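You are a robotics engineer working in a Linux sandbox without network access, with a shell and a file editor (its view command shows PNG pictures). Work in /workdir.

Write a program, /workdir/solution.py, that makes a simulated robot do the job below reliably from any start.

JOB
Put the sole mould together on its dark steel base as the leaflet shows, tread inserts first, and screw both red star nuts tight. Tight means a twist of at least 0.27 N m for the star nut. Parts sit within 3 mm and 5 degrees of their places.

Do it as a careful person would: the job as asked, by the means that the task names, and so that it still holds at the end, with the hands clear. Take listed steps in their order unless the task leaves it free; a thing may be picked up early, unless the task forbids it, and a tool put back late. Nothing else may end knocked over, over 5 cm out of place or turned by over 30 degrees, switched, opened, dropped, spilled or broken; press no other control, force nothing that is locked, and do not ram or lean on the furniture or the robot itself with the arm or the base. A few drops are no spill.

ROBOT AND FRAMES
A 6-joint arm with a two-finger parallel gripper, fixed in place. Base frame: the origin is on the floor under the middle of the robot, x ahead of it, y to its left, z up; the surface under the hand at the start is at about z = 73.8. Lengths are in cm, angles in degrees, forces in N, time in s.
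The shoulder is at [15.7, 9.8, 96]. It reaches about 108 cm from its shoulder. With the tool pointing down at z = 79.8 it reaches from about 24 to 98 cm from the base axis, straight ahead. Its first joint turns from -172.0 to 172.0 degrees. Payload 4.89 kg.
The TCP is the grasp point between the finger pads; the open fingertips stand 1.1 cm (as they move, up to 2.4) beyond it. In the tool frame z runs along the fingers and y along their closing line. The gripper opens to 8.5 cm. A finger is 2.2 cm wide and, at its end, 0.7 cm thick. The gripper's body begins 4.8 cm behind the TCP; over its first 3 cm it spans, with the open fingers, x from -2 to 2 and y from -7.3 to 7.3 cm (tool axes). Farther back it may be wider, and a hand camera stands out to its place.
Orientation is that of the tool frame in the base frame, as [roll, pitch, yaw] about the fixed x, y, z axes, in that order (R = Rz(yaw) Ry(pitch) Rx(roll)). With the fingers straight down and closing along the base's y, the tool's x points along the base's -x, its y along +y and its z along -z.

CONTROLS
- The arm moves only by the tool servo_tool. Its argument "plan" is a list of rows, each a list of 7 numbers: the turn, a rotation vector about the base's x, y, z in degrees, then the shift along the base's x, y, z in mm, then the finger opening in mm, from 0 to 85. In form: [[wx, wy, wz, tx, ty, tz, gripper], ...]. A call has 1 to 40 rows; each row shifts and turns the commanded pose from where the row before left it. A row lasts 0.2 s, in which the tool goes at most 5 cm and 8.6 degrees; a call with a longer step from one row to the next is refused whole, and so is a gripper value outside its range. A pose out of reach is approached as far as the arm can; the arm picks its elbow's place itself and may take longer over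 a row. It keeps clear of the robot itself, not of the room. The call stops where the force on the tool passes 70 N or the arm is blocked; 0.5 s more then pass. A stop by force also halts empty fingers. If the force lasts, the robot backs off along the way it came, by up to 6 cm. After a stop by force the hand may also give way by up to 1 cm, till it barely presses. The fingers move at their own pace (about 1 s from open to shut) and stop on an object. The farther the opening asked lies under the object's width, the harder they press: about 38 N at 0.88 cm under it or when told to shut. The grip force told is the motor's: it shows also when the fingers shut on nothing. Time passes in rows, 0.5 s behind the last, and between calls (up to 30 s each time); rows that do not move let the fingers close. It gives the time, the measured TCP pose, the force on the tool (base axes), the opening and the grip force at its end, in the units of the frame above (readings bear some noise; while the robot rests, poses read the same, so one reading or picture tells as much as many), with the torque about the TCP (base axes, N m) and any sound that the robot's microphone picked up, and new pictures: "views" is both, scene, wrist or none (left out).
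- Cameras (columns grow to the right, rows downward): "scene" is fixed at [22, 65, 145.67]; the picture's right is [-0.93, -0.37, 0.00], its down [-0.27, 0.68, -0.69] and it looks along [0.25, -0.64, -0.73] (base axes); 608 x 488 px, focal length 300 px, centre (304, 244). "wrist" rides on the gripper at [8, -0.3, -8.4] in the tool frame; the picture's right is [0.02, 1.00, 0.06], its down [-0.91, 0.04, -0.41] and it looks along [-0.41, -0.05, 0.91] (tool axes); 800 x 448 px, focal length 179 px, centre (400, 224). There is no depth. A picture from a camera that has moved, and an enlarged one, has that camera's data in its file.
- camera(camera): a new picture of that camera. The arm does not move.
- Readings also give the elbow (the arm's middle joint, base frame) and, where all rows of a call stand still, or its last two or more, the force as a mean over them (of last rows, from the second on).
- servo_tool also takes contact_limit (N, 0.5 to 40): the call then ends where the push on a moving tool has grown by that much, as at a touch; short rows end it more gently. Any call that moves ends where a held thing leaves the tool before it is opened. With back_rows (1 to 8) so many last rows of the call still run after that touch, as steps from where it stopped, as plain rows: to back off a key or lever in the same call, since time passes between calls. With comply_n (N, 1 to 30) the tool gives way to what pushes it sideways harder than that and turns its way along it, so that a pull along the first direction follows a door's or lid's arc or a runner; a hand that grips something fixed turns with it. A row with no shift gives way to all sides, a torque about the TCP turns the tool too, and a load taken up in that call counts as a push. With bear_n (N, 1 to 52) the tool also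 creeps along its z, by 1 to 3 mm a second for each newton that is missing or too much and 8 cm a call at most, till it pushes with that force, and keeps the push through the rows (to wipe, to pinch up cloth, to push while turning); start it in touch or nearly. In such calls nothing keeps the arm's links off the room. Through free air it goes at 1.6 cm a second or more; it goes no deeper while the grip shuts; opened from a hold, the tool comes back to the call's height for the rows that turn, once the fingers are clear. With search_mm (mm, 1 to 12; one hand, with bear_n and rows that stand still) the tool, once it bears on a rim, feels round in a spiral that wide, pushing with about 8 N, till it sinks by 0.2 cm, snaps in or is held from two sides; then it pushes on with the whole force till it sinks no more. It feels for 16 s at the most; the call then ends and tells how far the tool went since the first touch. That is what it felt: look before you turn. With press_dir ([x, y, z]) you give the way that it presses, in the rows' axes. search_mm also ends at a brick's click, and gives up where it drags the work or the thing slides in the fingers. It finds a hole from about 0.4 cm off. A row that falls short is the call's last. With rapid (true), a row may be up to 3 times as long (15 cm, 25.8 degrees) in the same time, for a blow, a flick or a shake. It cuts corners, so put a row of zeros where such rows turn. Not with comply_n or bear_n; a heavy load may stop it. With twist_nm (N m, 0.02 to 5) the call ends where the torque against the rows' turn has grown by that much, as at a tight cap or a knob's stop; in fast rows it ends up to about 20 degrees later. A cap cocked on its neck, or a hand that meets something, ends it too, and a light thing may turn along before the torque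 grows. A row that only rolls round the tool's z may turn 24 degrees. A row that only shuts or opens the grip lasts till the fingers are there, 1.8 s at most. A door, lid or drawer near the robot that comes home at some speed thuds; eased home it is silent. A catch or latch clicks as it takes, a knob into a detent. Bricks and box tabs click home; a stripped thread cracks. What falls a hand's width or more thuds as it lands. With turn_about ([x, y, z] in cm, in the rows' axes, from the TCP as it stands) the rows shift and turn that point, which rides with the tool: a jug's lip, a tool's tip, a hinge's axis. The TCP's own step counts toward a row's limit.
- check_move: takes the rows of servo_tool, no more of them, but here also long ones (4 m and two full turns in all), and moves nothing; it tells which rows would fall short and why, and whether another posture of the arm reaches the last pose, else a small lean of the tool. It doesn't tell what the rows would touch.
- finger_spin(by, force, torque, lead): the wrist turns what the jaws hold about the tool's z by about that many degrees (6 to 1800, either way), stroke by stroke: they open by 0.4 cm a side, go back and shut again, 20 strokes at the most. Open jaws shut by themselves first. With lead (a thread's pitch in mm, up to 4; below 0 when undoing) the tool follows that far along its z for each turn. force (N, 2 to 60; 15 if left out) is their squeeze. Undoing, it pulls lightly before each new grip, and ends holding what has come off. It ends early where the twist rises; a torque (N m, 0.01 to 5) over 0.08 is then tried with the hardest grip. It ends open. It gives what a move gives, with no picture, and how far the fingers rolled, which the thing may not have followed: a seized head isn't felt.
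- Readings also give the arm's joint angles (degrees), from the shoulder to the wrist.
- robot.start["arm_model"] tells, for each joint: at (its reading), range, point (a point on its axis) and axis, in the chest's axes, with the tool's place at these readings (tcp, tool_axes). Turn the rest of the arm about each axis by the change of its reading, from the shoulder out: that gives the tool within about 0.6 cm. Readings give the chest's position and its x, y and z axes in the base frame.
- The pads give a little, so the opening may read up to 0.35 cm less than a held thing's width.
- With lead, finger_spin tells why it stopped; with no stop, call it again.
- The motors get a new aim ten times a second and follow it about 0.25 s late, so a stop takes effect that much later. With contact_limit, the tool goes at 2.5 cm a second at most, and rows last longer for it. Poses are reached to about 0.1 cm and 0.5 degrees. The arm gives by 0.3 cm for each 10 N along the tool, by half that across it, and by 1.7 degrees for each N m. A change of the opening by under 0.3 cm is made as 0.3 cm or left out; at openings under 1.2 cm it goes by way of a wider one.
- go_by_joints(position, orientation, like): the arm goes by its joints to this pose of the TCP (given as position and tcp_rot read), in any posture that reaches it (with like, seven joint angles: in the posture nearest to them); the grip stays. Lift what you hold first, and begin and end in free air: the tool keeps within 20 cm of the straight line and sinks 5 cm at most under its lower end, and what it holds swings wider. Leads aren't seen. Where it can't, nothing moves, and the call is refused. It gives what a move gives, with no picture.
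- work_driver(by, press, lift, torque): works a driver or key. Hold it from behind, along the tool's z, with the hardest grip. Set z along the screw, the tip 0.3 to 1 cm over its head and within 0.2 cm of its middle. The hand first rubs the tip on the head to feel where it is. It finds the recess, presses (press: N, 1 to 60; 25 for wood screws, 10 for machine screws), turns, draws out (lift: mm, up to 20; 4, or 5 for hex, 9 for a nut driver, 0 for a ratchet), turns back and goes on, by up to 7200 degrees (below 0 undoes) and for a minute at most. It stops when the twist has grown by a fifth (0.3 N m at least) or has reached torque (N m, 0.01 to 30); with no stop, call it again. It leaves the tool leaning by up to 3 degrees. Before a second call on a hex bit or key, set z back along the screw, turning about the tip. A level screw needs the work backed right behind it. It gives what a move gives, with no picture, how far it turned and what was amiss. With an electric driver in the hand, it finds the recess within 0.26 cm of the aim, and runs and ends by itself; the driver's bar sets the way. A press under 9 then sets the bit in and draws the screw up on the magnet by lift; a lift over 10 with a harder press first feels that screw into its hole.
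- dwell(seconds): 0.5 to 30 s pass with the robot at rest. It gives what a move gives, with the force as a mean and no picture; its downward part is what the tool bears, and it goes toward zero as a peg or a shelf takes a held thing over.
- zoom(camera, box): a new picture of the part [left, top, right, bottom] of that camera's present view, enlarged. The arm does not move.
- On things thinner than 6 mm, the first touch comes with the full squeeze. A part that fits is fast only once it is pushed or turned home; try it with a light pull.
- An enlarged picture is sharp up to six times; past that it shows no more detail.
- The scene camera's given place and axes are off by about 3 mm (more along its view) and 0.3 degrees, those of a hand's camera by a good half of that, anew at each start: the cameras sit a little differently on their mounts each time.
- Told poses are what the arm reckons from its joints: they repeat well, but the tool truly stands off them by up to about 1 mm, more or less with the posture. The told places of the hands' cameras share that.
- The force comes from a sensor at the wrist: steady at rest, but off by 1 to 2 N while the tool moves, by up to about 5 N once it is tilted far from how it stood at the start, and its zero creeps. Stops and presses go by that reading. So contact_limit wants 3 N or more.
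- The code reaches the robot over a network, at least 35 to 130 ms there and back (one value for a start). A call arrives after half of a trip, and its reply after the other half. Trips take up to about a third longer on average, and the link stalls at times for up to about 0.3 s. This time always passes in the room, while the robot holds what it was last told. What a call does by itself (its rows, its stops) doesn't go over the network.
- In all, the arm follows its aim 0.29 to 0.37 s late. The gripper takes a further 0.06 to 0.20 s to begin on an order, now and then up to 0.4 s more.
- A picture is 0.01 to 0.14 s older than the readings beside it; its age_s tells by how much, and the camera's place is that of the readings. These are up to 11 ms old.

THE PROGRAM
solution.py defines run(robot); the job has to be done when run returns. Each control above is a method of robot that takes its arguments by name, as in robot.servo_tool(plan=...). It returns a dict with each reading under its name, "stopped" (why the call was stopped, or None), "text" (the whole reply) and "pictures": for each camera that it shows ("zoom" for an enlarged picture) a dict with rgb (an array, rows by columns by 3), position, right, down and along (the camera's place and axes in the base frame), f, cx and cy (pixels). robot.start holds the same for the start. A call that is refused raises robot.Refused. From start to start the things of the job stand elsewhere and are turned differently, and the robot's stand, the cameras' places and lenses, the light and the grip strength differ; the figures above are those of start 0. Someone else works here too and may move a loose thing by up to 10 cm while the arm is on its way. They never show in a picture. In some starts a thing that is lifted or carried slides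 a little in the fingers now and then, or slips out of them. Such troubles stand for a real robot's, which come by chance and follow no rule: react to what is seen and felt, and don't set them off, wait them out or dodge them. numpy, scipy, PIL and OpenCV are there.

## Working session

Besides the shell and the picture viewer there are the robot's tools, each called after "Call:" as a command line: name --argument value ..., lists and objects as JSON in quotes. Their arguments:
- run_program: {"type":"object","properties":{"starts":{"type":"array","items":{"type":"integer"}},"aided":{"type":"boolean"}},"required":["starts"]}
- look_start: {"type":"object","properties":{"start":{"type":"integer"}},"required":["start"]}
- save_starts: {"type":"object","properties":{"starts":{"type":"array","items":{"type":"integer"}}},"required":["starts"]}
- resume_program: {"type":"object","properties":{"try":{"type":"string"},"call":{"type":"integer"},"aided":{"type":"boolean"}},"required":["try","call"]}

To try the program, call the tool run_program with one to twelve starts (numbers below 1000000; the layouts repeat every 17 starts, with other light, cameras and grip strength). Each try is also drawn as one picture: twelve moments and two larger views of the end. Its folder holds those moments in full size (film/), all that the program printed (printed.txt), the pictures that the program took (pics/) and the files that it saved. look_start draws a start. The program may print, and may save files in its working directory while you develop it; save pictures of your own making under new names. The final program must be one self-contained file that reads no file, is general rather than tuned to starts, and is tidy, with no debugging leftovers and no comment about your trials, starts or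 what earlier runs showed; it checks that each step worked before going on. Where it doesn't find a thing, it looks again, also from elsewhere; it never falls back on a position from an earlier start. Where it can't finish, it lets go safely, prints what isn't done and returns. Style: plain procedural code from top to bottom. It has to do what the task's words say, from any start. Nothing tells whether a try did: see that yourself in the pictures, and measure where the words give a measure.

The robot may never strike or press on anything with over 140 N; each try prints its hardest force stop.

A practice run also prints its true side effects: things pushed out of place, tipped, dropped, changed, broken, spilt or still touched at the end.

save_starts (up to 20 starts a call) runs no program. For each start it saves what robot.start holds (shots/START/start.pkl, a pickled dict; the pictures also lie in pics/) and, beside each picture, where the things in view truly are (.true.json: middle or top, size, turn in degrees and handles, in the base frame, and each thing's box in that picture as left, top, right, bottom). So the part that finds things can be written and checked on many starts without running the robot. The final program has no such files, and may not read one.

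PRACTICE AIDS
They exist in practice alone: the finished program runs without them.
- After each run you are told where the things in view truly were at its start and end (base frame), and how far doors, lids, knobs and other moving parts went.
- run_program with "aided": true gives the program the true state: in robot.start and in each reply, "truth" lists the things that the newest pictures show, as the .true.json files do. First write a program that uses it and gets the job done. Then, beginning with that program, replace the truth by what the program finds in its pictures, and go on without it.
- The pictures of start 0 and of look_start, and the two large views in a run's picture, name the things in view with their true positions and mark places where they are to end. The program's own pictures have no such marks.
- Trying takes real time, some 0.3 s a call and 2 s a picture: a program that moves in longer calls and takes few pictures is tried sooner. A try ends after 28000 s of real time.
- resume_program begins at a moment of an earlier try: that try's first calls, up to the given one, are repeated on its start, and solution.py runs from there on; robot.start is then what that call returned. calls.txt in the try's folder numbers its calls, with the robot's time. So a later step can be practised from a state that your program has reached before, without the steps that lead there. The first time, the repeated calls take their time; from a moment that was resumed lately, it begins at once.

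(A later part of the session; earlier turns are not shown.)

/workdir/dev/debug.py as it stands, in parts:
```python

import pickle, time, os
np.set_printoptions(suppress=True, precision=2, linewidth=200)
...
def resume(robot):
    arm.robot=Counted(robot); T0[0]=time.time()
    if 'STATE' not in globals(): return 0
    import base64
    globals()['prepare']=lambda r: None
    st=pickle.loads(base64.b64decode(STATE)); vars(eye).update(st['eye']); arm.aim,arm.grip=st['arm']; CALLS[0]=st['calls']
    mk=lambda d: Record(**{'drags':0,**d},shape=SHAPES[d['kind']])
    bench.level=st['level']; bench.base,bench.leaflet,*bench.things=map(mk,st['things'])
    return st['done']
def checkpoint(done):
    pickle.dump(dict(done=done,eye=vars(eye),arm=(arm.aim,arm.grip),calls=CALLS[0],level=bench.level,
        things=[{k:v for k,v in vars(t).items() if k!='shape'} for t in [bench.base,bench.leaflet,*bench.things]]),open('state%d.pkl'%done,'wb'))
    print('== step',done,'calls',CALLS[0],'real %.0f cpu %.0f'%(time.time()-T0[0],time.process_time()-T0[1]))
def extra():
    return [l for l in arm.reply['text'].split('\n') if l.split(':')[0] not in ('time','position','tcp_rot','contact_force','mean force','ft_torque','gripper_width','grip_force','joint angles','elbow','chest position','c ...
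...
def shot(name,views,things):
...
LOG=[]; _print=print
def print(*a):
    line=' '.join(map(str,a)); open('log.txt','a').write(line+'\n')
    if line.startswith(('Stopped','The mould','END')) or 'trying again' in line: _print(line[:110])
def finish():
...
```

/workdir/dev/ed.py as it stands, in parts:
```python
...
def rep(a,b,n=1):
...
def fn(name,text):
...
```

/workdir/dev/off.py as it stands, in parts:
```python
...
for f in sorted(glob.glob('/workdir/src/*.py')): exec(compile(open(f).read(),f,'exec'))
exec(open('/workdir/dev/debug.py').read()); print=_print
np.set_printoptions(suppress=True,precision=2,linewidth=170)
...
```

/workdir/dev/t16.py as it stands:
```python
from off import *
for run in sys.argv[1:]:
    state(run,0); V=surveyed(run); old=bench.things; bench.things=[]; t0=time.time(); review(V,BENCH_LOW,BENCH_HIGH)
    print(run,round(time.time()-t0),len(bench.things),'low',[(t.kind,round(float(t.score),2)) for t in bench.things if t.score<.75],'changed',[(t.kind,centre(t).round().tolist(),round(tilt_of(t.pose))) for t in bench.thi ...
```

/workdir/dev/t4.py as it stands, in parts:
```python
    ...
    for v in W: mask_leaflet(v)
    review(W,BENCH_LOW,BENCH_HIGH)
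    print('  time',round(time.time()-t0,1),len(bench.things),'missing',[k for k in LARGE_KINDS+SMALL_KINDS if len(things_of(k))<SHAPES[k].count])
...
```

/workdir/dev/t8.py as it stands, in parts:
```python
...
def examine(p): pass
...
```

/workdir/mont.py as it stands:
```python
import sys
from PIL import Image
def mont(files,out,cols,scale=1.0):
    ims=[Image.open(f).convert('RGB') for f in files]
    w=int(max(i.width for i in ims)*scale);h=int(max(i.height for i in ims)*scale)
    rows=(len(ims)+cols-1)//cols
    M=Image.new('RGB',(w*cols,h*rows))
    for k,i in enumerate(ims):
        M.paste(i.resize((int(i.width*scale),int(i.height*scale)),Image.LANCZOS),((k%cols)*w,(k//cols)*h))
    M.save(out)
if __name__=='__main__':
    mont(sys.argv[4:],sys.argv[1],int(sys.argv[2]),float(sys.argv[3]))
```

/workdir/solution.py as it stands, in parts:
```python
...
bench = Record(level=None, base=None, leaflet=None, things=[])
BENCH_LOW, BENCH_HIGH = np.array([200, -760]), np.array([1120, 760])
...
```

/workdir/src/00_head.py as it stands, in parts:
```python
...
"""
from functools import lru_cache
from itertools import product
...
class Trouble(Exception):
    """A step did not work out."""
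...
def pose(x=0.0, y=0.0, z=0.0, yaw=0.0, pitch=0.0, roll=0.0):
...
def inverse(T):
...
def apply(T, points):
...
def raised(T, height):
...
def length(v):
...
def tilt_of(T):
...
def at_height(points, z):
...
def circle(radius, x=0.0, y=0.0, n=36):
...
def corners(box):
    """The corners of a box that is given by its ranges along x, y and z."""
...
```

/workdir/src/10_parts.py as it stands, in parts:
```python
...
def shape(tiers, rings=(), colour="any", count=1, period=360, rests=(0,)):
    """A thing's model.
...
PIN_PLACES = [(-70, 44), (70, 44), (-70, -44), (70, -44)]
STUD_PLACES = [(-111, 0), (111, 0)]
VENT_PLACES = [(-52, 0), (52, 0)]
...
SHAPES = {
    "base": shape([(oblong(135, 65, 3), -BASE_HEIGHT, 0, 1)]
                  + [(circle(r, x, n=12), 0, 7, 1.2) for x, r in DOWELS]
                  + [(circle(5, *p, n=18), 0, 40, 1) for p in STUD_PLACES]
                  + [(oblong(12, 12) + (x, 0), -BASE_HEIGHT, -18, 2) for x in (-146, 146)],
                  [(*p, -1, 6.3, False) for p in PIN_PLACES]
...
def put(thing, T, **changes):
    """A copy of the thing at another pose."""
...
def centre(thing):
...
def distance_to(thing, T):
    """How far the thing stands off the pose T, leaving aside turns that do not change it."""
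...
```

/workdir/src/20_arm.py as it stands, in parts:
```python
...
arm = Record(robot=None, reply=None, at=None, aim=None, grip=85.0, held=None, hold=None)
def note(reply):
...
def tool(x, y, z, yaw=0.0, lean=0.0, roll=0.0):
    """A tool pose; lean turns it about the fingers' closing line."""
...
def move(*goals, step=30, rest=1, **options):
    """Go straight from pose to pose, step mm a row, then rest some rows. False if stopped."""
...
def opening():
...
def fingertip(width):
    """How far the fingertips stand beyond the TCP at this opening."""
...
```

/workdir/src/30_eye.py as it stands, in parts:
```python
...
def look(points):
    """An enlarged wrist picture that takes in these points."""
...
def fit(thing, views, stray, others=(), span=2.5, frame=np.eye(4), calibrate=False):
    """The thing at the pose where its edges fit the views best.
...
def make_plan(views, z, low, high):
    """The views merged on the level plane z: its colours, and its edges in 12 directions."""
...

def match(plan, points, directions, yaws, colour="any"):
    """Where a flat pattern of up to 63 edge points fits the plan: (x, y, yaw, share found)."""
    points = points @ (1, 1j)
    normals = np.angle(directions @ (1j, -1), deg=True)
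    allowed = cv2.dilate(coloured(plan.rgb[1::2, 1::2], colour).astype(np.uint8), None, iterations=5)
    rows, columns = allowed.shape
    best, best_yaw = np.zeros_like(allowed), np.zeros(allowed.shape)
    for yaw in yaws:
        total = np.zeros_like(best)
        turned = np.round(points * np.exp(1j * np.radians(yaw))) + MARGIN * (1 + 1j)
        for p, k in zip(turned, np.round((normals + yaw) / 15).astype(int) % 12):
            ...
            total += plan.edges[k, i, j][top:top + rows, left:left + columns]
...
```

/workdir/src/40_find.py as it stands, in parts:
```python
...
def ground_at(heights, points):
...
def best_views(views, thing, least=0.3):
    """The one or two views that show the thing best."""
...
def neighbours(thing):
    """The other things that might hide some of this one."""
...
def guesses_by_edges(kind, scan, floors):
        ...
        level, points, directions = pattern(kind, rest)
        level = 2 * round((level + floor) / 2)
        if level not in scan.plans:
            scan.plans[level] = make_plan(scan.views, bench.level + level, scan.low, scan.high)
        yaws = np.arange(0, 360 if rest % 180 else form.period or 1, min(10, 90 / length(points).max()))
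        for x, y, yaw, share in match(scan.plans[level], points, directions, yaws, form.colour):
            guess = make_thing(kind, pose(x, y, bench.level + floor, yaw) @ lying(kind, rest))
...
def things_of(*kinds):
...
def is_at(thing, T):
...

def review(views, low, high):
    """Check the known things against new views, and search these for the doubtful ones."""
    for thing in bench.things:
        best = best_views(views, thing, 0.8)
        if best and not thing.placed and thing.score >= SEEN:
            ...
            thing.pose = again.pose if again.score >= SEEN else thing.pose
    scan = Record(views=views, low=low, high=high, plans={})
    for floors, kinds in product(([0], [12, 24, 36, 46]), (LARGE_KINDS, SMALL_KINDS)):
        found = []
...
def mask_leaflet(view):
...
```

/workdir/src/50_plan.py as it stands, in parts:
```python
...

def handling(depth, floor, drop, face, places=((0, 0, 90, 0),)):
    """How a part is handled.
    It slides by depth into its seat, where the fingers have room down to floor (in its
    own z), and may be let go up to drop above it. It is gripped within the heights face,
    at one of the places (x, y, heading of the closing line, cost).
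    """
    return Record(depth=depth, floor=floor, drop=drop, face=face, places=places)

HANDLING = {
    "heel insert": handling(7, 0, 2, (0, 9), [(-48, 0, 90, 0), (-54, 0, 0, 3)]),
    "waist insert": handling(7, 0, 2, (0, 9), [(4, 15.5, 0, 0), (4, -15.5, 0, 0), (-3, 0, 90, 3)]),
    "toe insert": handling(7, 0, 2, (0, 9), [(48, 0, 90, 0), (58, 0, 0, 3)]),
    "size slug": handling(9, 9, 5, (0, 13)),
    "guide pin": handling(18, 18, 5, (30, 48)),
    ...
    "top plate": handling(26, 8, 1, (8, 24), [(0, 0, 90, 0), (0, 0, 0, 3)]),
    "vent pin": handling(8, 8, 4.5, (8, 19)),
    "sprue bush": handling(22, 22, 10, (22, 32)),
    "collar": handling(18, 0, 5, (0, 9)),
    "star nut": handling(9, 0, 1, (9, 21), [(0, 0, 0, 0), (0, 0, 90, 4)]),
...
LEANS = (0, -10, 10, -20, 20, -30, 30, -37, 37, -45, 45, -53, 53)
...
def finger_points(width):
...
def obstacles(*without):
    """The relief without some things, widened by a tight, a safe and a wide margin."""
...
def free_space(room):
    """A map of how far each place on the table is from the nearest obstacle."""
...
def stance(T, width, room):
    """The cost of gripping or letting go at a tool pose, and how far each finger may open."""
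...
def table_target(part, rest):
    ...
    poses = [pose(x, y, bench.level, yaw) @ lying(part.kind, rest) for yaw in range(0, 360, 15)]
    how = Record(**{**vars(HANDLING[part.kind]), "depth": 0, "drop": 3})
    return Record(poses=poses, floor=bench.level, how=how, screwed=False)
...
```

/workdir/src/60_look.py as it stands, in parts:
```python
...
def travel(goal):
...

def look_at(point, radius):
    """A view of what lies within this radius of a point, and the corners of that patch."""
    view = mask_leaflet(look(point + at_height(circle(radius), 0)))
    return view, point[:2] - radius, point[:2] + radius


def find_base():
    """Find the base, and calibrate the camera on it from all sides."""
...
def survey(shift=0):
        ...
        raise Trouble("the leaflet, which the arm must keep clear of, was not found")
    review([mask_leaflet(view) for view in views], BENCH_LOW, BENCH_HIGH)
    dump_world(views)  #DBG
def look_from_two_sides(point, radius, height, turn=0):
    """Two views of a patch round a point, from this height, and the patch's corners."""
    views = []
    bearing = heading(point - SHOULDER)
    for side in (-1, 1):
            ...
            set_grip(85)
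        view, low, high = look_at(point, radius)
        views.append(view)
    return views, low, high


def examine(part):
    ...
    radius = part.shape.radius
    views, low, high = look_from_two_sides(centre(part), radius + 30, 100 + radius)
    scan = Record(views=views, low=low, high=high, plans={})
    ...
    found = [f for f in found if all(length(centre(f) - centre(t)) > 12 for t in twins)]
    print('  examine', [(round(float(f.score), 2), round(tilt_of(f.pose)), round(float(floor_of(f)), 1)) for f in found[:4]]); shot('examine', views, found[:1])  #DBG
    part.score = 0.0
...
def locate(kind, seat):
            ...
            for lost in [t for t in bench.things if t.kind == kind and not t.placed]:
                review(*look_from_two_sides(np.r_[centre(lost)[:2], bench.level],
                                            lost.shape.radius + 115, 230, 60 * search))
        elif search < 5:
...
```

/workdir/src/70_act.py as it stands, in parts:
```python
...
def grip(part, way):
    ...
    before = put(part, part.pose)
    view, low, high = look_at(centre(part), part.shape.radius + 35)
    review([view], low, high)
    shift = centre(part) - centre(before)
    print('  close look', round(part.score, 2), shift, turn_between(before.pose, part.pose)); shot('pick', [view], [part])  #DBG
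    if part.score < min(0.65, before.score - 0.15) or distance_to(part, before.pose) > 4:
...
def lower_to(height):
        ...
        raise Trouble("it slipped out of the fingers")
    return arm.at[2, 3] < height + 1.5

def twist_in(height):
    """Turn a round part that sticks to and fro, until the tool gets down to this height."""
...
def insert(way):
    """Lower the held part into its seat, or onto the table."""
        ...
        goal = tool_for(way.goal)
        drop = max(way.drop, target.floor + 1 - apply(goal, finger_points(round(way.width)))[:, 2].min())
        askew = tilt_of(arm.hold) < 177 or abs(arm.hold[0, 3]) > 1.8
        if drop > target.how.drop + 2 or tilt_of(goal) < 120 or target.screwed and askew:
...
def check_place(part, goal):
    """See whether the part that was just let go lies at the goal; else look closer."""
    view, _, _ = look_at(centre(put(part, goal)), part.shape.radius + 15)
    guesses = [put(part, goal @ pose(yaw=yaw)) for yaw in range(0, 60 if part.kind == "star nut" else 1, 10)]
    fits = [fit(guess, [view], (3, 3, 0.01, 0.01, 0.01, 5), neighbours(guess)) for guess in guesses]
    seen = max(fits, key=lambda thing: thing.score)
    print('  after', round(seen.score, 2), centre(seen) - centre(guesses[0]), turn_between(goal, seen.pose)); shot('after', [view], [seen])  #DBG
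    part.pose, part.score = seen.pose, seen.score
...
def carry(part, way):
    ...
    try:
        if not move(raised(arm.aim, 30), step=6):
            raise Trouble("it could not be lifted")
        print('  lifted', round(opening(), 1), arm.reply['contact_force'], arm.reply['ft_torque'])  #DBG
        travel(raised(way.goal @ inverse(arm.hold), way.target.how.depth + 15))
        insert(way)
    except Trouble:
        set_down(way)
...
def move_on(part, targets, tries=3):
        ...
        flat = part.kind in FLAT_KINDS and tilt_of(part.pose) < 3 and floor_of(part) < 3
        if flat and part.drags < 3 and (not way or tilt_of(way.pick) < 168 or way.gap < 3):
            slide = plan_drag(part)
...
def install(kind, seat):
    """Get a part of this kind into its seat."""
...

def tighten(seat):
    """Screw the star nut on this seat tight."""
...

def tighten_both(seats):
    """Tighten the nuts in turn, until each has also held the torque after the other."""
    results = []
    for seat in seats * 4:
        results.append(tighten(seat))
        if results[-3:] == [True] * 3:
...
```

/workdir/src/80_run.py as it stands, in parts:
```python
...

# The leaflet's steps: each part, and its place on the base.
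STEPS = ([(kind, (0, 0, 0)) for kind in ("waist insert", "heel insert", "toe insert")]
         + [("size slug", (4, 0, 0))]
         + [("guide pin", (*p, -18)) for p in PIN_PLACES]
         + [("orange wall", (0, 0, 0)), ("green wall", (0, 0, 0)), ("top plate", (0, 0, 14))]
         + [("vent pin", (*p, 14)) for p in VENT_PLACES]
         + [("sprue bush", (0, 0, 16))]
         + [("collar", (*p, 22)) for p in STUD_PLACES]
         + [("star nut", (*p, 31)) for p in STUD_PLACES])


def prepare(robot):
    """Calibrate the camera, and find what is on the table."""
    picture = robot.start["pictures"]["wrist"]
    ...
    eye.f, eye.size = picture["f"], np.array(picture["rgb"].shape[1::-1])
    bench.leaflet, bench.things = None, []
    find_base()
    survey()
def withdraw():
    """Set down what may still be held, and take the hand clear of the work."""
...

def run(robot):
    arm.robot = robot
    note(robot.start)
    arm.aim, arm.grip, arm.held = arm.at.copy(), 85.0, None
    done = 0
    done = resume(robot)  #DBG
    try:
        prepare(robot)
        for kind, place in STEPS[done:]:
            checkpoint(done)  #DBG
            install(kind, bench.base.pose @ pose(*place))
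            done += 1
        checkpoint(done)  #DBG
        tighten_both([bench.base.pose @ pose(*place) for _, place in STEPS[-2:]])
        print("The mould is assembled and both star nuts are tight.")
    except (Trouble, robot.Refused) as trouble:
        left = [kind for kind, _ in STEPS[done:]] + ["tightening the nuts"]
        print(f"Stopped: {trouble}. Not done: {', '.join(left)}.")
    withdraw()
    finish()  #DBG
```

```bash
cd /workdir/dev && python - <<'E'
from ed import *
fn('plan_drag','''
def plan_drag(part):
    """Where the shut fingers can press on a flat part, and the shift that frees it; or None."""
    room = obstacles(part)
    space, points = free_space(room), apply(part.pose, part.shape.points)
    tools = [tool(*centre(part)[:2], points[:, 2].max(), yaw, lean) @ pose(11 * np.sign(lean), 0, -fingertip(0))
             for lean, yaw in product(LEANS, range(0, 360, 8))]
    costs = np.array([stance(T, 0, room)[0] for T in tools])
    tools = [tools[i] for i in np.argsort(costs)[:30] if costs[i] < np.inf]
    shifts = []
    for shift in np.vstack([at_height(circle(r), 0) for r in (35, 70, 110)]):
        gaps = [ground_at(space, points + share * shift).min() for share in np.linspace(0, 1, 12)]
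        if min(gaps[1:]) > min(gaps[0] - 0.5, 8) and min(gaps[3:]) > 0:
            merit = min(gaps[-1], 50) - 0.3 * length(centre(part) + shift - centre(bench.base))
            shifts.append((merit, shift))
    for (_, shift), T in product(sorted(shifts, key=lambda s: -s[0]), tools):
        if all(stance(pose(*share * shift) @ T, 0, room)[0] < np.inf for share in (1, 0.7, 0.4)):
            return T, shift
    return None
''')
E
(python t8.py 0 1 2 3 4 5 6 7 8 > /tmp/a.txt 2>&1 &) ; python t8.py 9 10 11 12 13 14 15 16 2>&1 | uniq; sleep 15; uniq /tmp/a.txt
```

```text
9 9 green wall:0 lean 10/0>10 gap 6/6 drop 5.1 c 13; collar:0 lean 10/0>10 gap 6/6 drop 0.0 c 7
10 10 drag waist insert [  19. -108.] lean -20 [0. 0. 5.]; waist insert:0 lean -10/0>-10 gap 6/6 drop 0.0 c 11; vent pin:0 lean -10/0>-10 gap 3/6 drop 0.0 c 12; star nut:1 lean -20/-0>-20 gap 6/6 drop 0.0 c 9
11 9 guide pin:0 lean -20/0>-20 gap 6/6 drop 0.0 c 8
12 9 waist insert:0 lean -10/0>-10 gap 6/6 drop 0.0 c 11
13 11 vent pin:1 lean 53/0>-37 gap 6/6 drop 2.3 c 23; vent pin:0 lean 37/0>-53 gap 6/6 drop 3.7 c 22; drag collar [-6. 34.] lean -30 [0. 0. 5.]; drag collar [-27.  22.] lean 10 [0. 0. 5.]
14 9 drag waist insert [-17.  30.] lean -20 [-0.  0.  5.]
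15 11 heel insert:1 lean -10/-0>-10 gap 6/6 drop 0.0 c 10; guide pin:0 lean -10/-0>-10 gap 6/6 drop 0.0 c 6; star nut:1 lean -0/0>-0 gap 6/6 drop 0.0 c 3; vent pin:1 lean 0/0>0 gap 6/6 drop 0.0 c 3; vent pin:0 lean 37/0>-53 gap 6/6 drop 3.7 c 22
16 9 size slug:0 lean -10/-0>-10 gap 3/6 drop 4.7 c 12; vent pin:0 lean -10/0>-10 gap 6/6 drop 0.0 c 7
0 10 drag heel insert [-6. 34.] lean -30 [0. 0. 4.]; heel insert:1 lean -10/-0>-10 gap 6/6 drop 0.0 c 7; sprue bush:0 lean -20/0>-20 gap 6/6 drop 1.7 c 10
1 9 heel insert:0 lean 10/0>10 gap 6/3 drop 0.0 c 11; drag orange wall [-12. -33.] lean 0 [ 0. -0.  7.]
2 9 drag toe insert [  38. -103.] lean 10 [-0.  0.  4.]; drag green wall [-103.  -38.] lean 0 [ 0. -0.  7.]
3 10 drag waist insert [-66.  24.] lean -20 [0. 0. 5.]; waist insert:0 lean -0/0>0 gap 6/1.6 drop 0.0 c 13; vent pin:1 lean -0/-0>0 gap 6/6 drop 0.0 c 3; vent pin:0 lean 37/0>-53 gap 6/6 drop 3.7 c 22
4 9 vent pin:1 lean 0/-0>4 gap 6/6 drop 0.0 c 3
5 12 drag toe insert [ 0. 70.] lean -0 [-0. -0.  4.]; drag collar [18. 30.] lean -30 [ 0. -0.  5.]; drag collar [35.  0.] lean -20 [0. 0. 5.]; drag collar [-35.   0.] lean -20 [0. 0. 5.]; collar:0 lean -20/0>-20 gap 6/6 drop 0.0 c 11
6 9 drag toe insert [ -6. -34.] lean -20 [ 0. -0.  4.]; vent pin:1 lean 53/0>-37 gap 6/6 drop 2.3 c 23; vent pin:0 lean 37/0>-53 gap 6/6 drop 3.7 c 22
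7 9 vent pin:1 lean 0/0>-1 gap 6/6 drop 0.0 c 3
8 9 drag orange wall [-69. -12.] lean -0 [-0. -0.  7.]
```

```bash
cd /workdir/dev && python - <<'E'
from ed import *
rep('''        if flat and part.drags < 3 and (not way or tilt_of(way.pick) < 168 or way.gap < 3):''','''        awkward = not way or way.gap < 3 or part.shape.period and tilt_of(way.pick) < 168
        if flat and awkward and part.drags < 3:''')
E
cd .. && python build.py
```

```text
(no output)
```

Call:
run_program --starts '[17,19,20,21,22,24,26,32]'

```text
start 17: the program ran to its end; ended at 1166 s after 488 calls; force stops 0; side effects: none; picture: runs/018_start17/film.png
truly, at the start (base frame, cm): toe tread insert middle [72.8, 40.5, 74.2], turned -149.0 degrees; waist tread insert middle [55.5, 34.2, 74.2], turned -34.0 degrees; heel tread insert middle [93.9, 25.7, 74.2], turned 10.0 degrees; copper size slug middle [55.4, -8.9, 74.4], turned 26.0 degrees; green dotted mould wall middle [67.1, 22.8, 74.5], turned -115.0 degrees; orange dotted mould wall middle [71.4, -46.2, 74.5], turned 67.0 degrees; mould top plate middle [53.5, -35.7, 75.0], turned 167.0 degrees; guide pin middle [82.7, 34.2, 76.7], turned 174.0 degrees; guide pin middle [82.2, 29.3, 76.7], turned 174.0 degrees; vent pin middle [88.0, 30.6, 74.8], turned -90.0 degrees; sprue bush middle [92.6, 39.9, 75.4], turned -55.0 degrees; clamp collar middle [49.0, 0.8, 74.2], turned 75.0 degrees; guide pin middle [81.2, -29.9, 76.7], turned 174.0 degrees; guide pin middle [80.7, -34.9, 76.7], turned 174.0 degrees; clamp collar middle [90.0, 35.9, 74.2], turned -80.0 degrees; star nut middle [74.3, 10.6, 74.8], turned 82.0 degrees
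truly, at the end (base frame, cm): heel tread insert middle [64.7, 1.8, 76.6], turned -97.0 degrees; green dotted mould wall middle [61.3, -3.4, 76.9], turned -96.0 degrees; orange dotted mould wall middle [67.1, -4.0, 76.9], turned -96.0 degrees; mould top plate middle [64.2, -3.7, 78.8], turned 84.0 degrees; guide pin middle [60.5, 3.7, 76.9], turned 167.0 degrees; guide pin middle [69.4, 2.9, 76.9], turned 160.0 degrees; vent pin middle [75.6, 5.7, 74.5], turned 43.0 degrees; sprue bush middle [64.1, -3.7, 80.0], turned -75.0 degrees; clamp collar middle [65.4, 7.5, 78.8], turned 85.0 degrees; guide pin middle [68.0, -11.0, 76.9], turned 179.0 degrees; guide pin middle [59.1, -10.2, 76.9], turned -172.0 degrees; vent pin middle [63.2, -23.4, 74.5], turned 111.0 degrees; clamp collar middle [63.1, -14.6, 78.8], turned -116.0 degrees; star nut middle [65.4, 7.4, 80.3], turned 172.0 degrees; star nut middle [63.2, -14.7, 80.3], turned -136.0 degrees; mould leaflet middle [90.3, -1.2, 87.0], turned -98.0 degrees
The mould is assembled and both star nuts are tight.
END calls 488 real 1580 cpu 93

start 19: the simulator could not run this start; take another

start 20: the simulator could not run this start; take another

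start 21: the simulator could not run this start; take another

start 22: the simulator could not run this start; take another

start 24: the simulator could not run this start; take another

start 26: the simulator could not run this start; take another

start 32: the program ran to its end; ended at 1157 s after 474 calls; force stops 0; side effects: none; picture: runs/018_start32/film.png
truly, at the start (base frame, cm): toe tread insert middle [68.6, 36.1, 74.8], turned -152.0 degrees; waist tread insert middle [79.4, 45.1, 74.8], turned 164.0 degrees; heel tread insert middle [91.3, -38.8, 74.8], turned 58.0 degrees; copper size slug middle [54.6, -17.3, 75.0], turned -173.0 degrees; green dotted mould wall middle [75.2, 15.9, 75.0], turned -74.0 degrees; orange dotted mould wall middle [77.4, -41.5, 75.0], turned -88.0 degrees; mould top plate middle [56.6, -48.3, 75.5], turned -54.0 degrees; guide pin middle [83.0, 30.9, 77.2], turned 177.0 degrees; guide pin middle [82.8, 25.9, 77.2], turned 177.0 degrees; vent pin middle [70.5, 18.2, 75.0], turned 92.0 degrees; sprue bush middle [71.1, 30.4, 75.9], turned -9.0 degrees; clamp collar middle [77.5, -17.5, 74.8], turned -137.0 degrees; guide pin middle [84.8, -33.3, 77.2], turned 177.0 degrees; guide pin middle [84.6, -38.3, 77.2], turned 177.0 degrees; vent pin middle [62.9, -26.3, 75.3], turned 150.0 degrees; star nut middle [60.8, 15.5, 75.4], turned 17.0 degrees
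truly, at the end (base frame, cm): green dotted mould wall middle [63.7, -7.6, 77.4], turned -92.0 degrees; orange dotted mould wall middle [69.4, -8.0, 77.4], turned -93.0 degrees; mould top plate middle [66.5, -7.8, 79.3], turned -93.0 degrees; guide pin middle [62.5, -0.6, 77.4], turned 103.0 degrees; guide pin middle [71.3, -1.0, 77.4], turned 146.0 degrees; vent pin middle [66.8, -2.6, 79.1], turned 98.0 degrees; sprue bush middle [66.5, -7.8, 80.0], turned -42.0 degrees; clamp collar middle [66.0, -18.9, 79.4], turned -146.0 degrees; guide pin middle [70.6, -15.1, 77.4], turned 148.0 degrees; guide pin middle [61.9, -14.6, 77.4], turned 177.0 degrees; vent pin middle [66.3, -13.0, 79.1], turned 102.0 degrees; clamp collar middle [67.1, 3.3, 79.4], turned -36.0 degrees; star nut middle [67.1, 3.3, 80.9], turned 119.0 degrees; star nut middle [66.0, -18.9, 80.9], turned 149.0 degrees; mould leaflet middle [93.3, -8.6, 87.6], turned -90.0 degrees
The mould is assembled and both star nuts are tight.
END calls 474 real 1574 cpu 97
```

```bash
cd /workdir/runs; ls -d 018*; free -g | head -2; grep -A70 "step 13" 018_start17/log.txt | grep -v "close look\|at pick\|gripped\|lifted" | cut -c1-170; grep -h -A4 "^top plate" 018*/log.txt | grep lifted; grep -A3 "^drag" 018_start17/log.txt | cut -c1-170; grep -A10 "step 13" 018_start32/log.txt | grep "down\|twist"
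```

```text
018_start17
018_start19
018_start20
018_start21
018_start22
018_start24
018_start26
018_start32
               total        used        free      shared  buff/cache   available
Mem:               3           0           3           0           0           3
== step 13 calls 344 real 1125 cpu 87
sprue bush t 615.4 calls 344 at [926.51 398.08 765.13] tilt 0 cost 10.0 pick [927.66 398.39 785.25  14.88 -20.     0.  ] gaps 6 6 put [644.29 -36.93 824.93 -20.89 -20.   
  hold 0.81 [-1.41 -0.04  0.25] [ 0.01 -2.41 -0.  ] 23.9
  over [643.62 -36.64] [ 0.18 -0.06 24.42] [-0.07  0.12 -0.07] drop 2.2 [-0.4, -0.1, -0.2] 641.8
  down [644.2 -36.7] 18.6 [-0.3, 0.0, 1.3] [0.03, -0.06, -0.02] stopped in row 5: the force on the tool  643.7
  twist 25
  down [644.2 -36.2] 0.1 [3.3, 0.7, 0.5] [0.04, -0.1, -0.03] None 648.9
  after 0.92 [-0.34 -0.38  0.  ] [ 0.   -0.   -0.07]
== step 14 calls 363 real 1188 cpu 88
collar t 652.4 calls 363 at [489.84   7.69 742.43] tilt 0 cost 3.9 pick [489.84   7.69 762.68 -14.76  -0.    -0.  ] gaps 6 6 put [654.56  73.91 808.56  -5.89  -0.    -0. 
  hold 0.98 [ 0.24 -0.23 -0.26] [-0.01 -0.25  0.  ] 28.1
  over [653.95  74.21] [ 0.35  0.49 21.05] [-0.18  0.07 -0.  ] drop 0 [-0.6, -0.4, 0.4] 676.9
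  down [654.5  74.7] 0.5 [-0.8, 0.9, 5.2] [-0.09, -0.05, -0.01] None 680.1
  after 0.96 [0.32 0.21 0.  ] [-0.   -0.    0.14]
== step 15 calls 383 real 1225 cpu 89
collar t 684.5 calls 383 at [900.68 358.49 742.9 ] tilt 0 cost 3.9 pick [900.68 358.49 763.15  15.18  -0.     0.  ] gaps 6 6 put [ 631.79 -146.92  808.56  -20.89   -0.   
  hold 0.99 [-0.31 -0.06 -0.38] [-0.01 -0.25 -0.  ] 27.7
  over [ 631.3  -146.67] [-0.7   0.07 21.1 ] [ 0.    0.26 -0.  ] drop 0 [-0.7, 0.2, 0.3] 715.0
  down [ 630.8 -146.6] 0.8 [-0.1, 0.4, 1.5] [-0.05, -0.07, 0.0] stopped in row 12: the force on the tool 718.3
  after 0.98 [-0.26 -0.06  0.  ] [-0.   -0.    0.16]
== step 16 calls 405 real 1257 cpu 90
star nut t 721.9 calls 405 at [743.99 105.09 752.65] tilt 0 cost 3.0 pick [743.99 105.09 769.14  21.86  -0.     0.  ] gaps 6 6 put [654.56  73.9  824.3   -5.89  -0.    -0
  hold 0.88 [-0.11 -0.27  0.03] [-0.04 -0.22 -0.14] 36.5
  over [654.65  74.18] [ 0.45  0.42 11.2 ] [ 0.03 -0.02 -0.07] drop 0 [-0.4, 0.4, 0.3] 747.4
  down [654.6  74.1] 8.3 [-0.9, -0.2, 0.7] [-0.03, -0.05, -0.01] stopped in row 4: the force on the tool  749.0
  search [-0.15 -0.08  8.3 ] [0.7, -0.2, 0.6] [-0.01, -0.03, -0.02] 755.4 ['the tool went since the first touch: [-0.01, 0.0, 0.0]', 'stopped in row 3: it sank and bears 
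  spin -3.5 823.9 54.0 [-0.07, -0.02, -0.01] ['fingers rolled: 1050.0', 'strokes: 7']
  spin -2.400000000000091 878.9 54.0 [0.03, 0.05, -0.01] ['fingers rolled: 630.0', 'strokes: 5']
  after 0.91 [-0.1 -0.6  0. ] [-0.    0.   -1.16]
== step 17 calls 428 real 1358 cpu 91
star nut t 882.4 calls 428 at [ 463.18 -134.31  752.63] tilt 0 cost 3.2 pick [ 463.18 -134.31  769.12  -62.48   -0.     -0.  ] gaps 6 6 put [ 631.79 -146.93  824.3    -5.
  hold 0.88 [-0.46 -0.31 -0.11] [-0.01 -0.35 -0.11] 36.5
  over [ 631.17 -146.55] [-0.07  0.55 11.22] [ 0.1  -0.05 -0.11] drop 0 [-0.4, -0.4, 0.7] 908.5
  down [ 631.9 -146.9] 8.1 [0.1, 0.0, 1.6] [-0.11, -0.04, -0.01] stopped in row 4: the force on the tool  910.1
  search [ 0.73 -0.35  8.12] [-0.8, -0.4, 0.6] [-0.06, -0.12, 0.0] 914.9 ['the tool went since the first touch: [0.0, 0.0, 0.0]', 'stopped in row 3: it sank and bears aga
  spin -2.5 983.1 54.0 [-0.07, -0.11, -0.01] ['fingers rolled: 1070.0', 'strokes: 7']
  spin -0.6000000000000227 1035.1 54.0 [-0.01, -0.02, -0.01] ['fingers rolled: 610.0', 'strokes: 5']
  after 0.92 [ 0.39 -0.8   0.  ] [-0.   -0.   -0.29]
== step 18 calls 451 real 1453 cpu 92
  spin -0.6365686352667126 1082.2 58.099999999999994 [0.02, -0.1, -0.01] ['fingers rolled: 306.0', 'strokes: 4', 'stopped: the twist at the wrist rose to the torque asked
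  after 0.89 [-0.47  0.27 -0.  ] [-0.   -0.   59.96]
  spin -1.1343638387128294 1128.2 58.099999999999994 [-0.02, -0.08, 0.0] ['fingers rolled: 267.0', 'strokes: 4', 'stopped: the twist at the wrist rose to the torque asked
  after 0.92 [-0.   -0.11 -0.  ] [-0.    0.   49.54]
  spin -1.9965686352666125 1160.0 58.5 [-0.09, -0.04, 0.0] ['fingers rolled: 0.0', 'strokes: 2', 'stopped: the twist at the wrist rose to the torque asked for']
  after 0.92 [-0.22 -0.02 -0.  ] [ 0.   -0.   -2.51]
The mould is assembled and both star nuts are tight.
END calls 488 real 1580 cpu 93
  lifted 28.1 [-1.0, -0.1, -3.4] [0.01, -0.14, -0.02]
  lifted 28.1 [-0.2, 0.4, -5.9] [-0.08, -0.01, -0.02]
drag heel insert t 84.1 calls 56 [942.21 257.58 742.16] [941.25 259.56 772.32 -64.   -30.     0.  ] [-6.08 34.47  0.  ]
  dragged [-4.75 34.94  0.58] [0.5, -2.6, 18.8] None
heel insert t 109.0 calls 66 at [937.96 291.97 742.63] tilt 0 cost 7.3 pick [947.9  293.72 762.81  10.48 -10.     0.  ] gaps 6 6 put [546.51 298.69 762.35  15.   -10.    
  close look 0.88 [ 0.48  0.15 -0.04] [-0.   -0.   -0.11]
  down [665.6 -78.4] 0.3 [0.5, 0.1, 2.2] [-0.03, 0.02, -0.01] None 613.0
```

```bash
cd /workdir && for s in 19 20 21 22 24 26; do echo $s $(ls runs/018_start$s | wc -l) $(tail -1 runs/018_start$s/log.txt 2>/dev/null | cut -c1-100); done; df -h /workdir | tail -1; python mont.py pics/a.png 2 0.75 $(ls runs/018_start17/*_sprue*.jpg | tail -2) $(ls runs/018_start17/*after_collar*.jpg) $(ls runs/018_start17/*after_star*.jpg | sed -n '1p;5p')
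```

```text
19 4 base 0.7992090598597879 [ 544.54 -157.69 768.21] -91.02691896811892 [1.57 0.68 0.86] [ 0.1 0.02 -
20 4 base 0.7851239669421488 [564.57 -66.91 772.26] -90.7765497404452 [-3.63 -0.96 1.9 ] [-0.15 -0.07 -0
21 4 base 0.750654793085385 [ 596.06 -120.74 765.34] -96.65066283868839 [-0.48 -0.51 1.31] [-0.08 0.13
22 4 base 0.78760907504363 [653.48 -53.14 754.58] -92.18124780382848 [ 0.04 -0.67 1.84] [-0.07 -0.05 0.
24 4 base 0.7937729578450237 [ 611.76 -132.95 766.59] -89.3648518021034 [-2.68 0.22 -0.03] [-0.05 0.02
26 4 base 0.7559662659249955 [539.69 -70.13 760.33] -90.57785784962871 [-0.43 -0.25 1.67] [-0.14 0.05
/dev/vda        252G  3.1G   79G   4% /
```

View /workdir/pics/a.png

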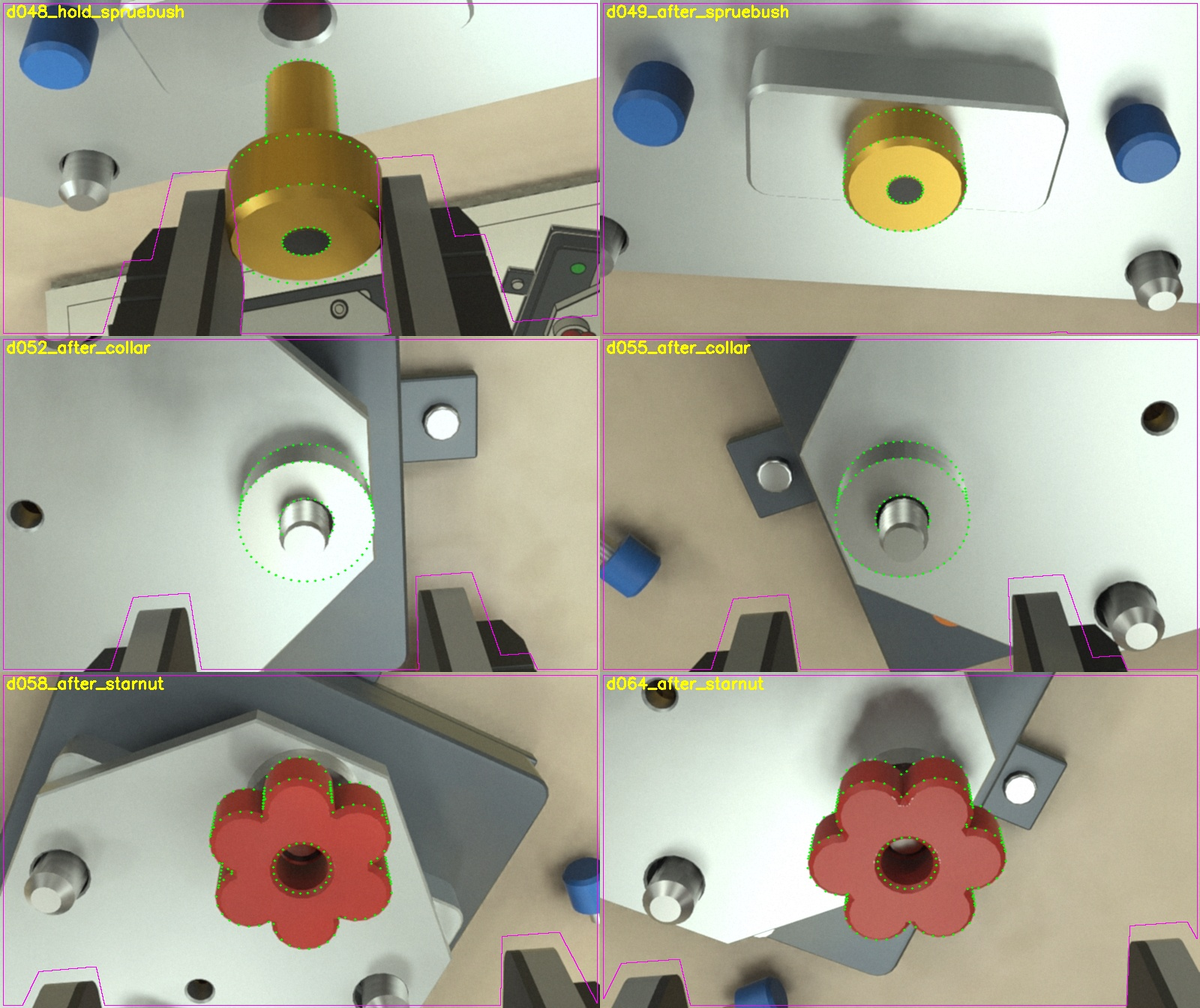

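```bash
cd /workdir && python mont.py pics/a.png 2 0.6 runs/018_start17/d05[01]*.jpg; sed -n '360,384p' runs/018_start17/calls.txt | tr '\n' ';'; grep -c "!!" runs/018_start17/log.txt; grep "^== step" runs/018_start17/log.txt | cut -d' ' -f7 | tr '\n' ' '; echo; grep "^== step" runs/018_start32/log.txt | cut -d' ' -f7 | tr '\n' ' '
```

```text
360 648.9 s servo_tool;361 650.2 s servo_tool;362 652.4 s servo_tool;363 652.7 s zoom;364 655.8 s servo_tool;365 657.2 s servo_tool;366 657.5 s zoom;367 658.9 s servo_tool;368 660.5 s servo_tool;369 661.5 s servo_tool;370 663.8 s servo_tool;371 665.6 s servo_tool;372 667.9 s servo_tool;373 671.1 s servo_tool;374 671.3 s zoom;375 672.7 s servo_tool;376 673.7 s servo_tool;377 674.8 s servo_tool;378 675.8 s servo_tool;379 676.9 s servo_tool;380 680.1 s servo_tool;381 682.2 s servo_tool;382 684.5 s servo_tool;383 684.8 s zoom;384 688.8 s servo_tool;0
681 704 787 830 851 876 902 928 953 984 1018 1054 1093 1125 1188 1225 1257 1358 1453 
686 711 762 787 811 834 859 907 931 961 986 1018 1055 1086 1129 1160 1191 1322 1444 
```

View /workdir/pics/a.png

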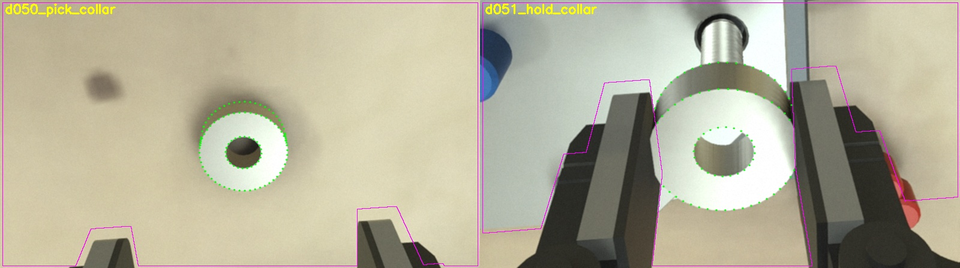

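```bash
cd /workdir/dev
python - <<'E'
from ed import *
rep('''        level = 2 * round((level + floor) / 2)
        if level not in scan.plans:
            scan.plans[level] = make_plan(scan.views, bench.level + level, scan.low, scan.high)
''','''        plan = make_plan(scan.views, bench.level + floor + level, scan.low, scan.high)
''')
rep('match(scan.plans[level], points','match(plan, points')
rep('''def review(views, low, high):
    """Check the known things against new views, and search these for the doubtful ones."""
    for thing in bench.things:
        best = best_views(views, thing, 0.8)''','''def review(scan):
    """Check the known things against a new scan, and search it for the doubtful ones."""
    for thing in bench.things:
        best = best_views(scan.views, thing, 0.8)''')
rep('''    scan = Record(views=views, low=low, high=high, plans={})
''','',2)
fn('look_at','''
def look_at(point, radius):
    """A scan of what lies within this radius of a point: a view, and the patch's corners."""
    view = mask_leaflet(look(point + at_height(circle(radius), 0)))
    return Record(views=[view], low=point[:2] - radius, high=point[:2] + radius)
''')
rep('review([mask_leaflet(view) for view in views], BENCH_LOW, BENCH_HIGH)','review(Record(views=[mask_leaflet(view) for view in views], low=BENCH_LOW, high=BENCH_HIGH))')
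rep('''    """Two views of a patch round a point, from this height, and the patch's corners."""
    views = []
''','''    """A scan of a patch round a point, in two views from this height."""
    scans = []
''')
rep('''        view, low, high = look_at(point, radius)
        views.append(view)
    return views, low, high
''','''        scans.append(look_at(point, radius))
    scans[0].views += scans[1].views
    return scans[0]
''')
rep('views, low, high = look_from_two_sides(','scan = look_from_two_sides(')
rep("shot('examine', views,","shot('examine', scan.views,")
rep('''review(*look_from_two_sides(np.r_[centre(lost)[:2], bench.level],
                                            lost''','''review(look_from_two_sides(np.r_[centre(lost)[:2], bench.level],
                                           lost''')
rep('''    view, low, high = look_at(centre(part), part.shape.radius + 35)
    review([view], low, high)''','''    scan = look_at(centre(part), part.shape.radius + 35)
    review(scan)''')
rep("shot('pick', [view],","shot('pick', scan.views,")
rep('view, _, _ = look_at(centre(put(part, goal)), part.shape.radius + 15)','views = look_at(centre(put(part, goal)), part.shape.radius + 15).views')
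rep('fit(guess, [view], (3, 3, 0.01','fit(guess, views, (3, 3, 0.01')
rep("shot('after', [view],","shot('after', views,")
rep('return arm.at[2, 3] < height + 1.5','return arm.at[2, 3] < height + 1')
rep('''def handling(depth, floor, drop, face, places=((0, 0, 90, 0),)):''','''def handling(depth, floor, drop, face, places=((0, 0, 90, 0),), hover=0):''')
rep('''own z), and may be let go up to drop above it. It is gripped within the heights face,
    at one of the places (x, y, heading of the closing line, cost).''','''own z), and is let go between hover and drop above it. It is gripped within the heights
    face, at one of the places (x, y, heading of the closing line, cost).''')
rep('face=face, places=places)','face=face, places=places, hover=hover)')
rep('handling(8, 8, 4.5, (8, 19))','handling(8, 8, 4.5, (8, 19), hover=1.5)')
rep('handling(22, 22, 10, (22, 32))','handling(22, 22, 10, (22, 32), hover=1.5)')
rep('handling(18, 0, 5, (0, 9))','handling(18, 0, 5, (0, 9), hover=2.5)')
rep('"depth": 0, "drop": 3}','"depth": 0, "drop": 3, "hover": 0}')
rep('''        drop = max(way.drop, target.floor + 1 - apply(goal, finger_points(round(way.width)))[:, 2].min())
''','''        tips = apply(goal, finger_points(round(way.width)))[:, 2].min()
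        drop = max(way.drop, target.how.hover, target.floor + 1 - tips)
''')
rep('''        if not move(raised(arm.aim, 30), step=6):
            raise Trouble("it could not be lifted")
        print('  lifted', round(opening(), 1), arm.reply['contact_force'], arm.reply['ft_torque'])  #DBG
        travel(raised(way.goal @ inverse(arm.hold), way.target.how.depth + 15))
        insert(way)
''','''        x, y, z = centre(part) - centre(put(part, way.goal))
        part_way_in = not part.shape.period and np.hypot(x, y) < 1.5 and 0 < z < way.target.how.depth
        if not (part_way_in and twist_in(arm.at[2, 3] - z + max(1, way.drop))):
            if not move(raised(arm.aim, 30), step=5, contact_limit=25):
                raise Trouble("it could not be lifted")
            print('  lifted', round(opening(), 1), arm.reply['contact_force'], arm.reply['ft_torque'])  #DBG
            travel(raised(way.goal @ inverse(arm.hold), way.target.how.depth + 15))
            insert(way)
''')
rep('''def tighten(seat):''','''def inspect(parts):
    """See whether these placed parts are still in their seats; any that is not is loose again."""
    scan = look_from_two_sides(bench.base.pose[:3, 3], 135, 150)
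    for part in parts:
        seat = part.pose
        seen = fit(part, scan.views, (2, 2, 3, 0.1, 0.1, 2), neighbours(part))
        print('  inspect', part.kind, round(seen.score, 2), centre(seen) - centre(part))  #DBG
        if not is_at(seen, seat):
            with suppress(Trouble):
                examine(part)
            part.placed = is_at(part, seat)
    shot('inspect', scan.views, parts)  #DBG
    return all(part.placed for part in parts)


def placed_at(kind, seat):
    return [t for t in things_of(kind) if t.placed and distance_to(t, seat) < 20]


def assemble(steps):
    """Install these parts in turn, and see that they have all stayed in their seats."""
    seats = [(kind, bench.base.pose @ pose(*place)) for kind, place in steps]
    for _ in range(3):
        for kind, seat in seats:
            if not placed_at(kind, seat):
                checkpoint()  #DBG
                install(kind, seat)
        if inspect([part for kind, seat in seats for part in placed_at(kind, seat)]):
            return
    raise Trouble("a part does not stay in its seat")


def tighten(seat):''')
rep('from functools import','from contextlib import suppress\nfrom functools import')
rep('''def tighten_both(seats):''','''def tighten_both(places):''')
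rep('''    for seat in seats * 4:
        results.append(tighten(seat))''','''    checkpoint()  #DBG
    for place in places * 4:
        results.append(tighten(bench.base.pose @ pose(*place)))''')
s=open('/workdir/src/80_run.py').read()
s=s[:s.index("# The leaflet's")]+'''# The leaflet's steps: each part, and its place on the base.
CAVITY = ([(kind, (0, 0, 0)) for kind in ("waist insert", "heel insert", "toe insert")]
          + [("size slug", (4, 0, 0))]
          + [("guide pin", (*p, -18)) for p in PIN_PLACES]
          + [("orange wall", (0, 0, 0)), ("green wall", (0, 0, 0))])
LID = ([("top plate", (0, 0, 14))]
       + [("vent pin", (*p, 14)) for p in VENT_PLACES]
       + [("sprue bush", (0, 0, 16))])
COLLARS = [("collar", (*p, 22)) for p in STUD_PLACES]
NUTS = [("star nut", (*p, 31)) for p in STUD_PLACES]


'''+s[s.index('def prepare'):]
open('/workdir/src/80_run.py','w').write(s)
fn('run','''
def run(robot):
    arm.robot = robot
    note(robot.start)
    arm.aim, arm.grip, arm.held = arm.at.copy(), 85.0, None
    bench.base, bench.leaflet, bench.things = None, None, []
    undone = ["tightening the nuts"]
    resume(robot)  #DBG
    try:
        prepare(robot)
        assemble(CAVITY)
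        assemble(LID + COLLARS)
        assemble(LID + NUTS)
        tighten_both([place for _, place in NUTS])
        undone = []
        assemble(LID + NUTS)
        print("The mould is assembled and both star nuts are tight.")
    except (Trouble, robot.Refused) as trouble:
        parts = [kind for kind in HANDLING if sum(t.placed for t in things_of(kind)) < SHAPES[kind].count]
        print(f"Stopped: {trouble}. Not done: {', '.join(parts + undone)}.")
    withdraw()
    finish()  #DBG
''')
rep('''    bench.leaflet, bench.things = None, []
    find_base()''','''    find_base()''')
s=open('debug.py').read()
s=s.replace("def checkpoint(done):\n","def checkpoint():\n    done=sum(t.placed for t in bench.things); done=str(done)+'b'*os.path.exists('state%d.pkl'%done)\n").replace("open('state%d.pkl'%done,'wb')","open('state%s.pkl'%done,'wb')")
s=s.replace("    return st['done']","    if any(t.placed for t in things_of('top plate')): CAVITY.clear()")
s=s.replace("'real %.0f cpu %.0f'%(time.time()-T0[0],time.process_time()-T0[1]))\n","'real %.0f cpu %.0f'%(time.time()-T0[0],time.process_time()-T0[1]),'MB',resource.getrusage(0).ru_maxrss//1000)\n").replace("import pickle, time, os","import pickle, time, os, resource")
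s=s.replace("if line.startswith(('Stopped','The mould','END')) or 'trying again' in line: _print(line[:110])","if (line.startswith(('Stopped','The mould','END')) or 'trying again' in line) and line not in LOG: _print(line[:110]); LOG.append(line)")
open('debug.py','w').write(s)
s=open('t16.py').read().replace('review(V,BENCH_LOW,BENCH_HIGH)','review(Record(views=V,low=BENCH_LOW,high=BENCH_HIGH))')+"print(resource.getrusage(0).ru_maxrss//1000)\n"; open('t16.py','w').write(s)
s=open('t4.py').read().replace('review(W,BENCH_LOW,BENCH_HIGH)','review(Record(views=W,low=BENCH_LOW,high=BENCH_HIGH))'); open('t4.py','w').write(s)
s=open('t8.py').read().replace('in STEPS','in CAVITY+LID+COLLARS+NUTS'); open('t8.py','w').write(s)
E
python t16.py 015_start21 018_start17 018_start32
```

```text
015_start21 28 20 low [('rack', 0.7)] changed []
018_start17 22 20 low [] changed []
018_start32 21 20 low [] changed []
263
```

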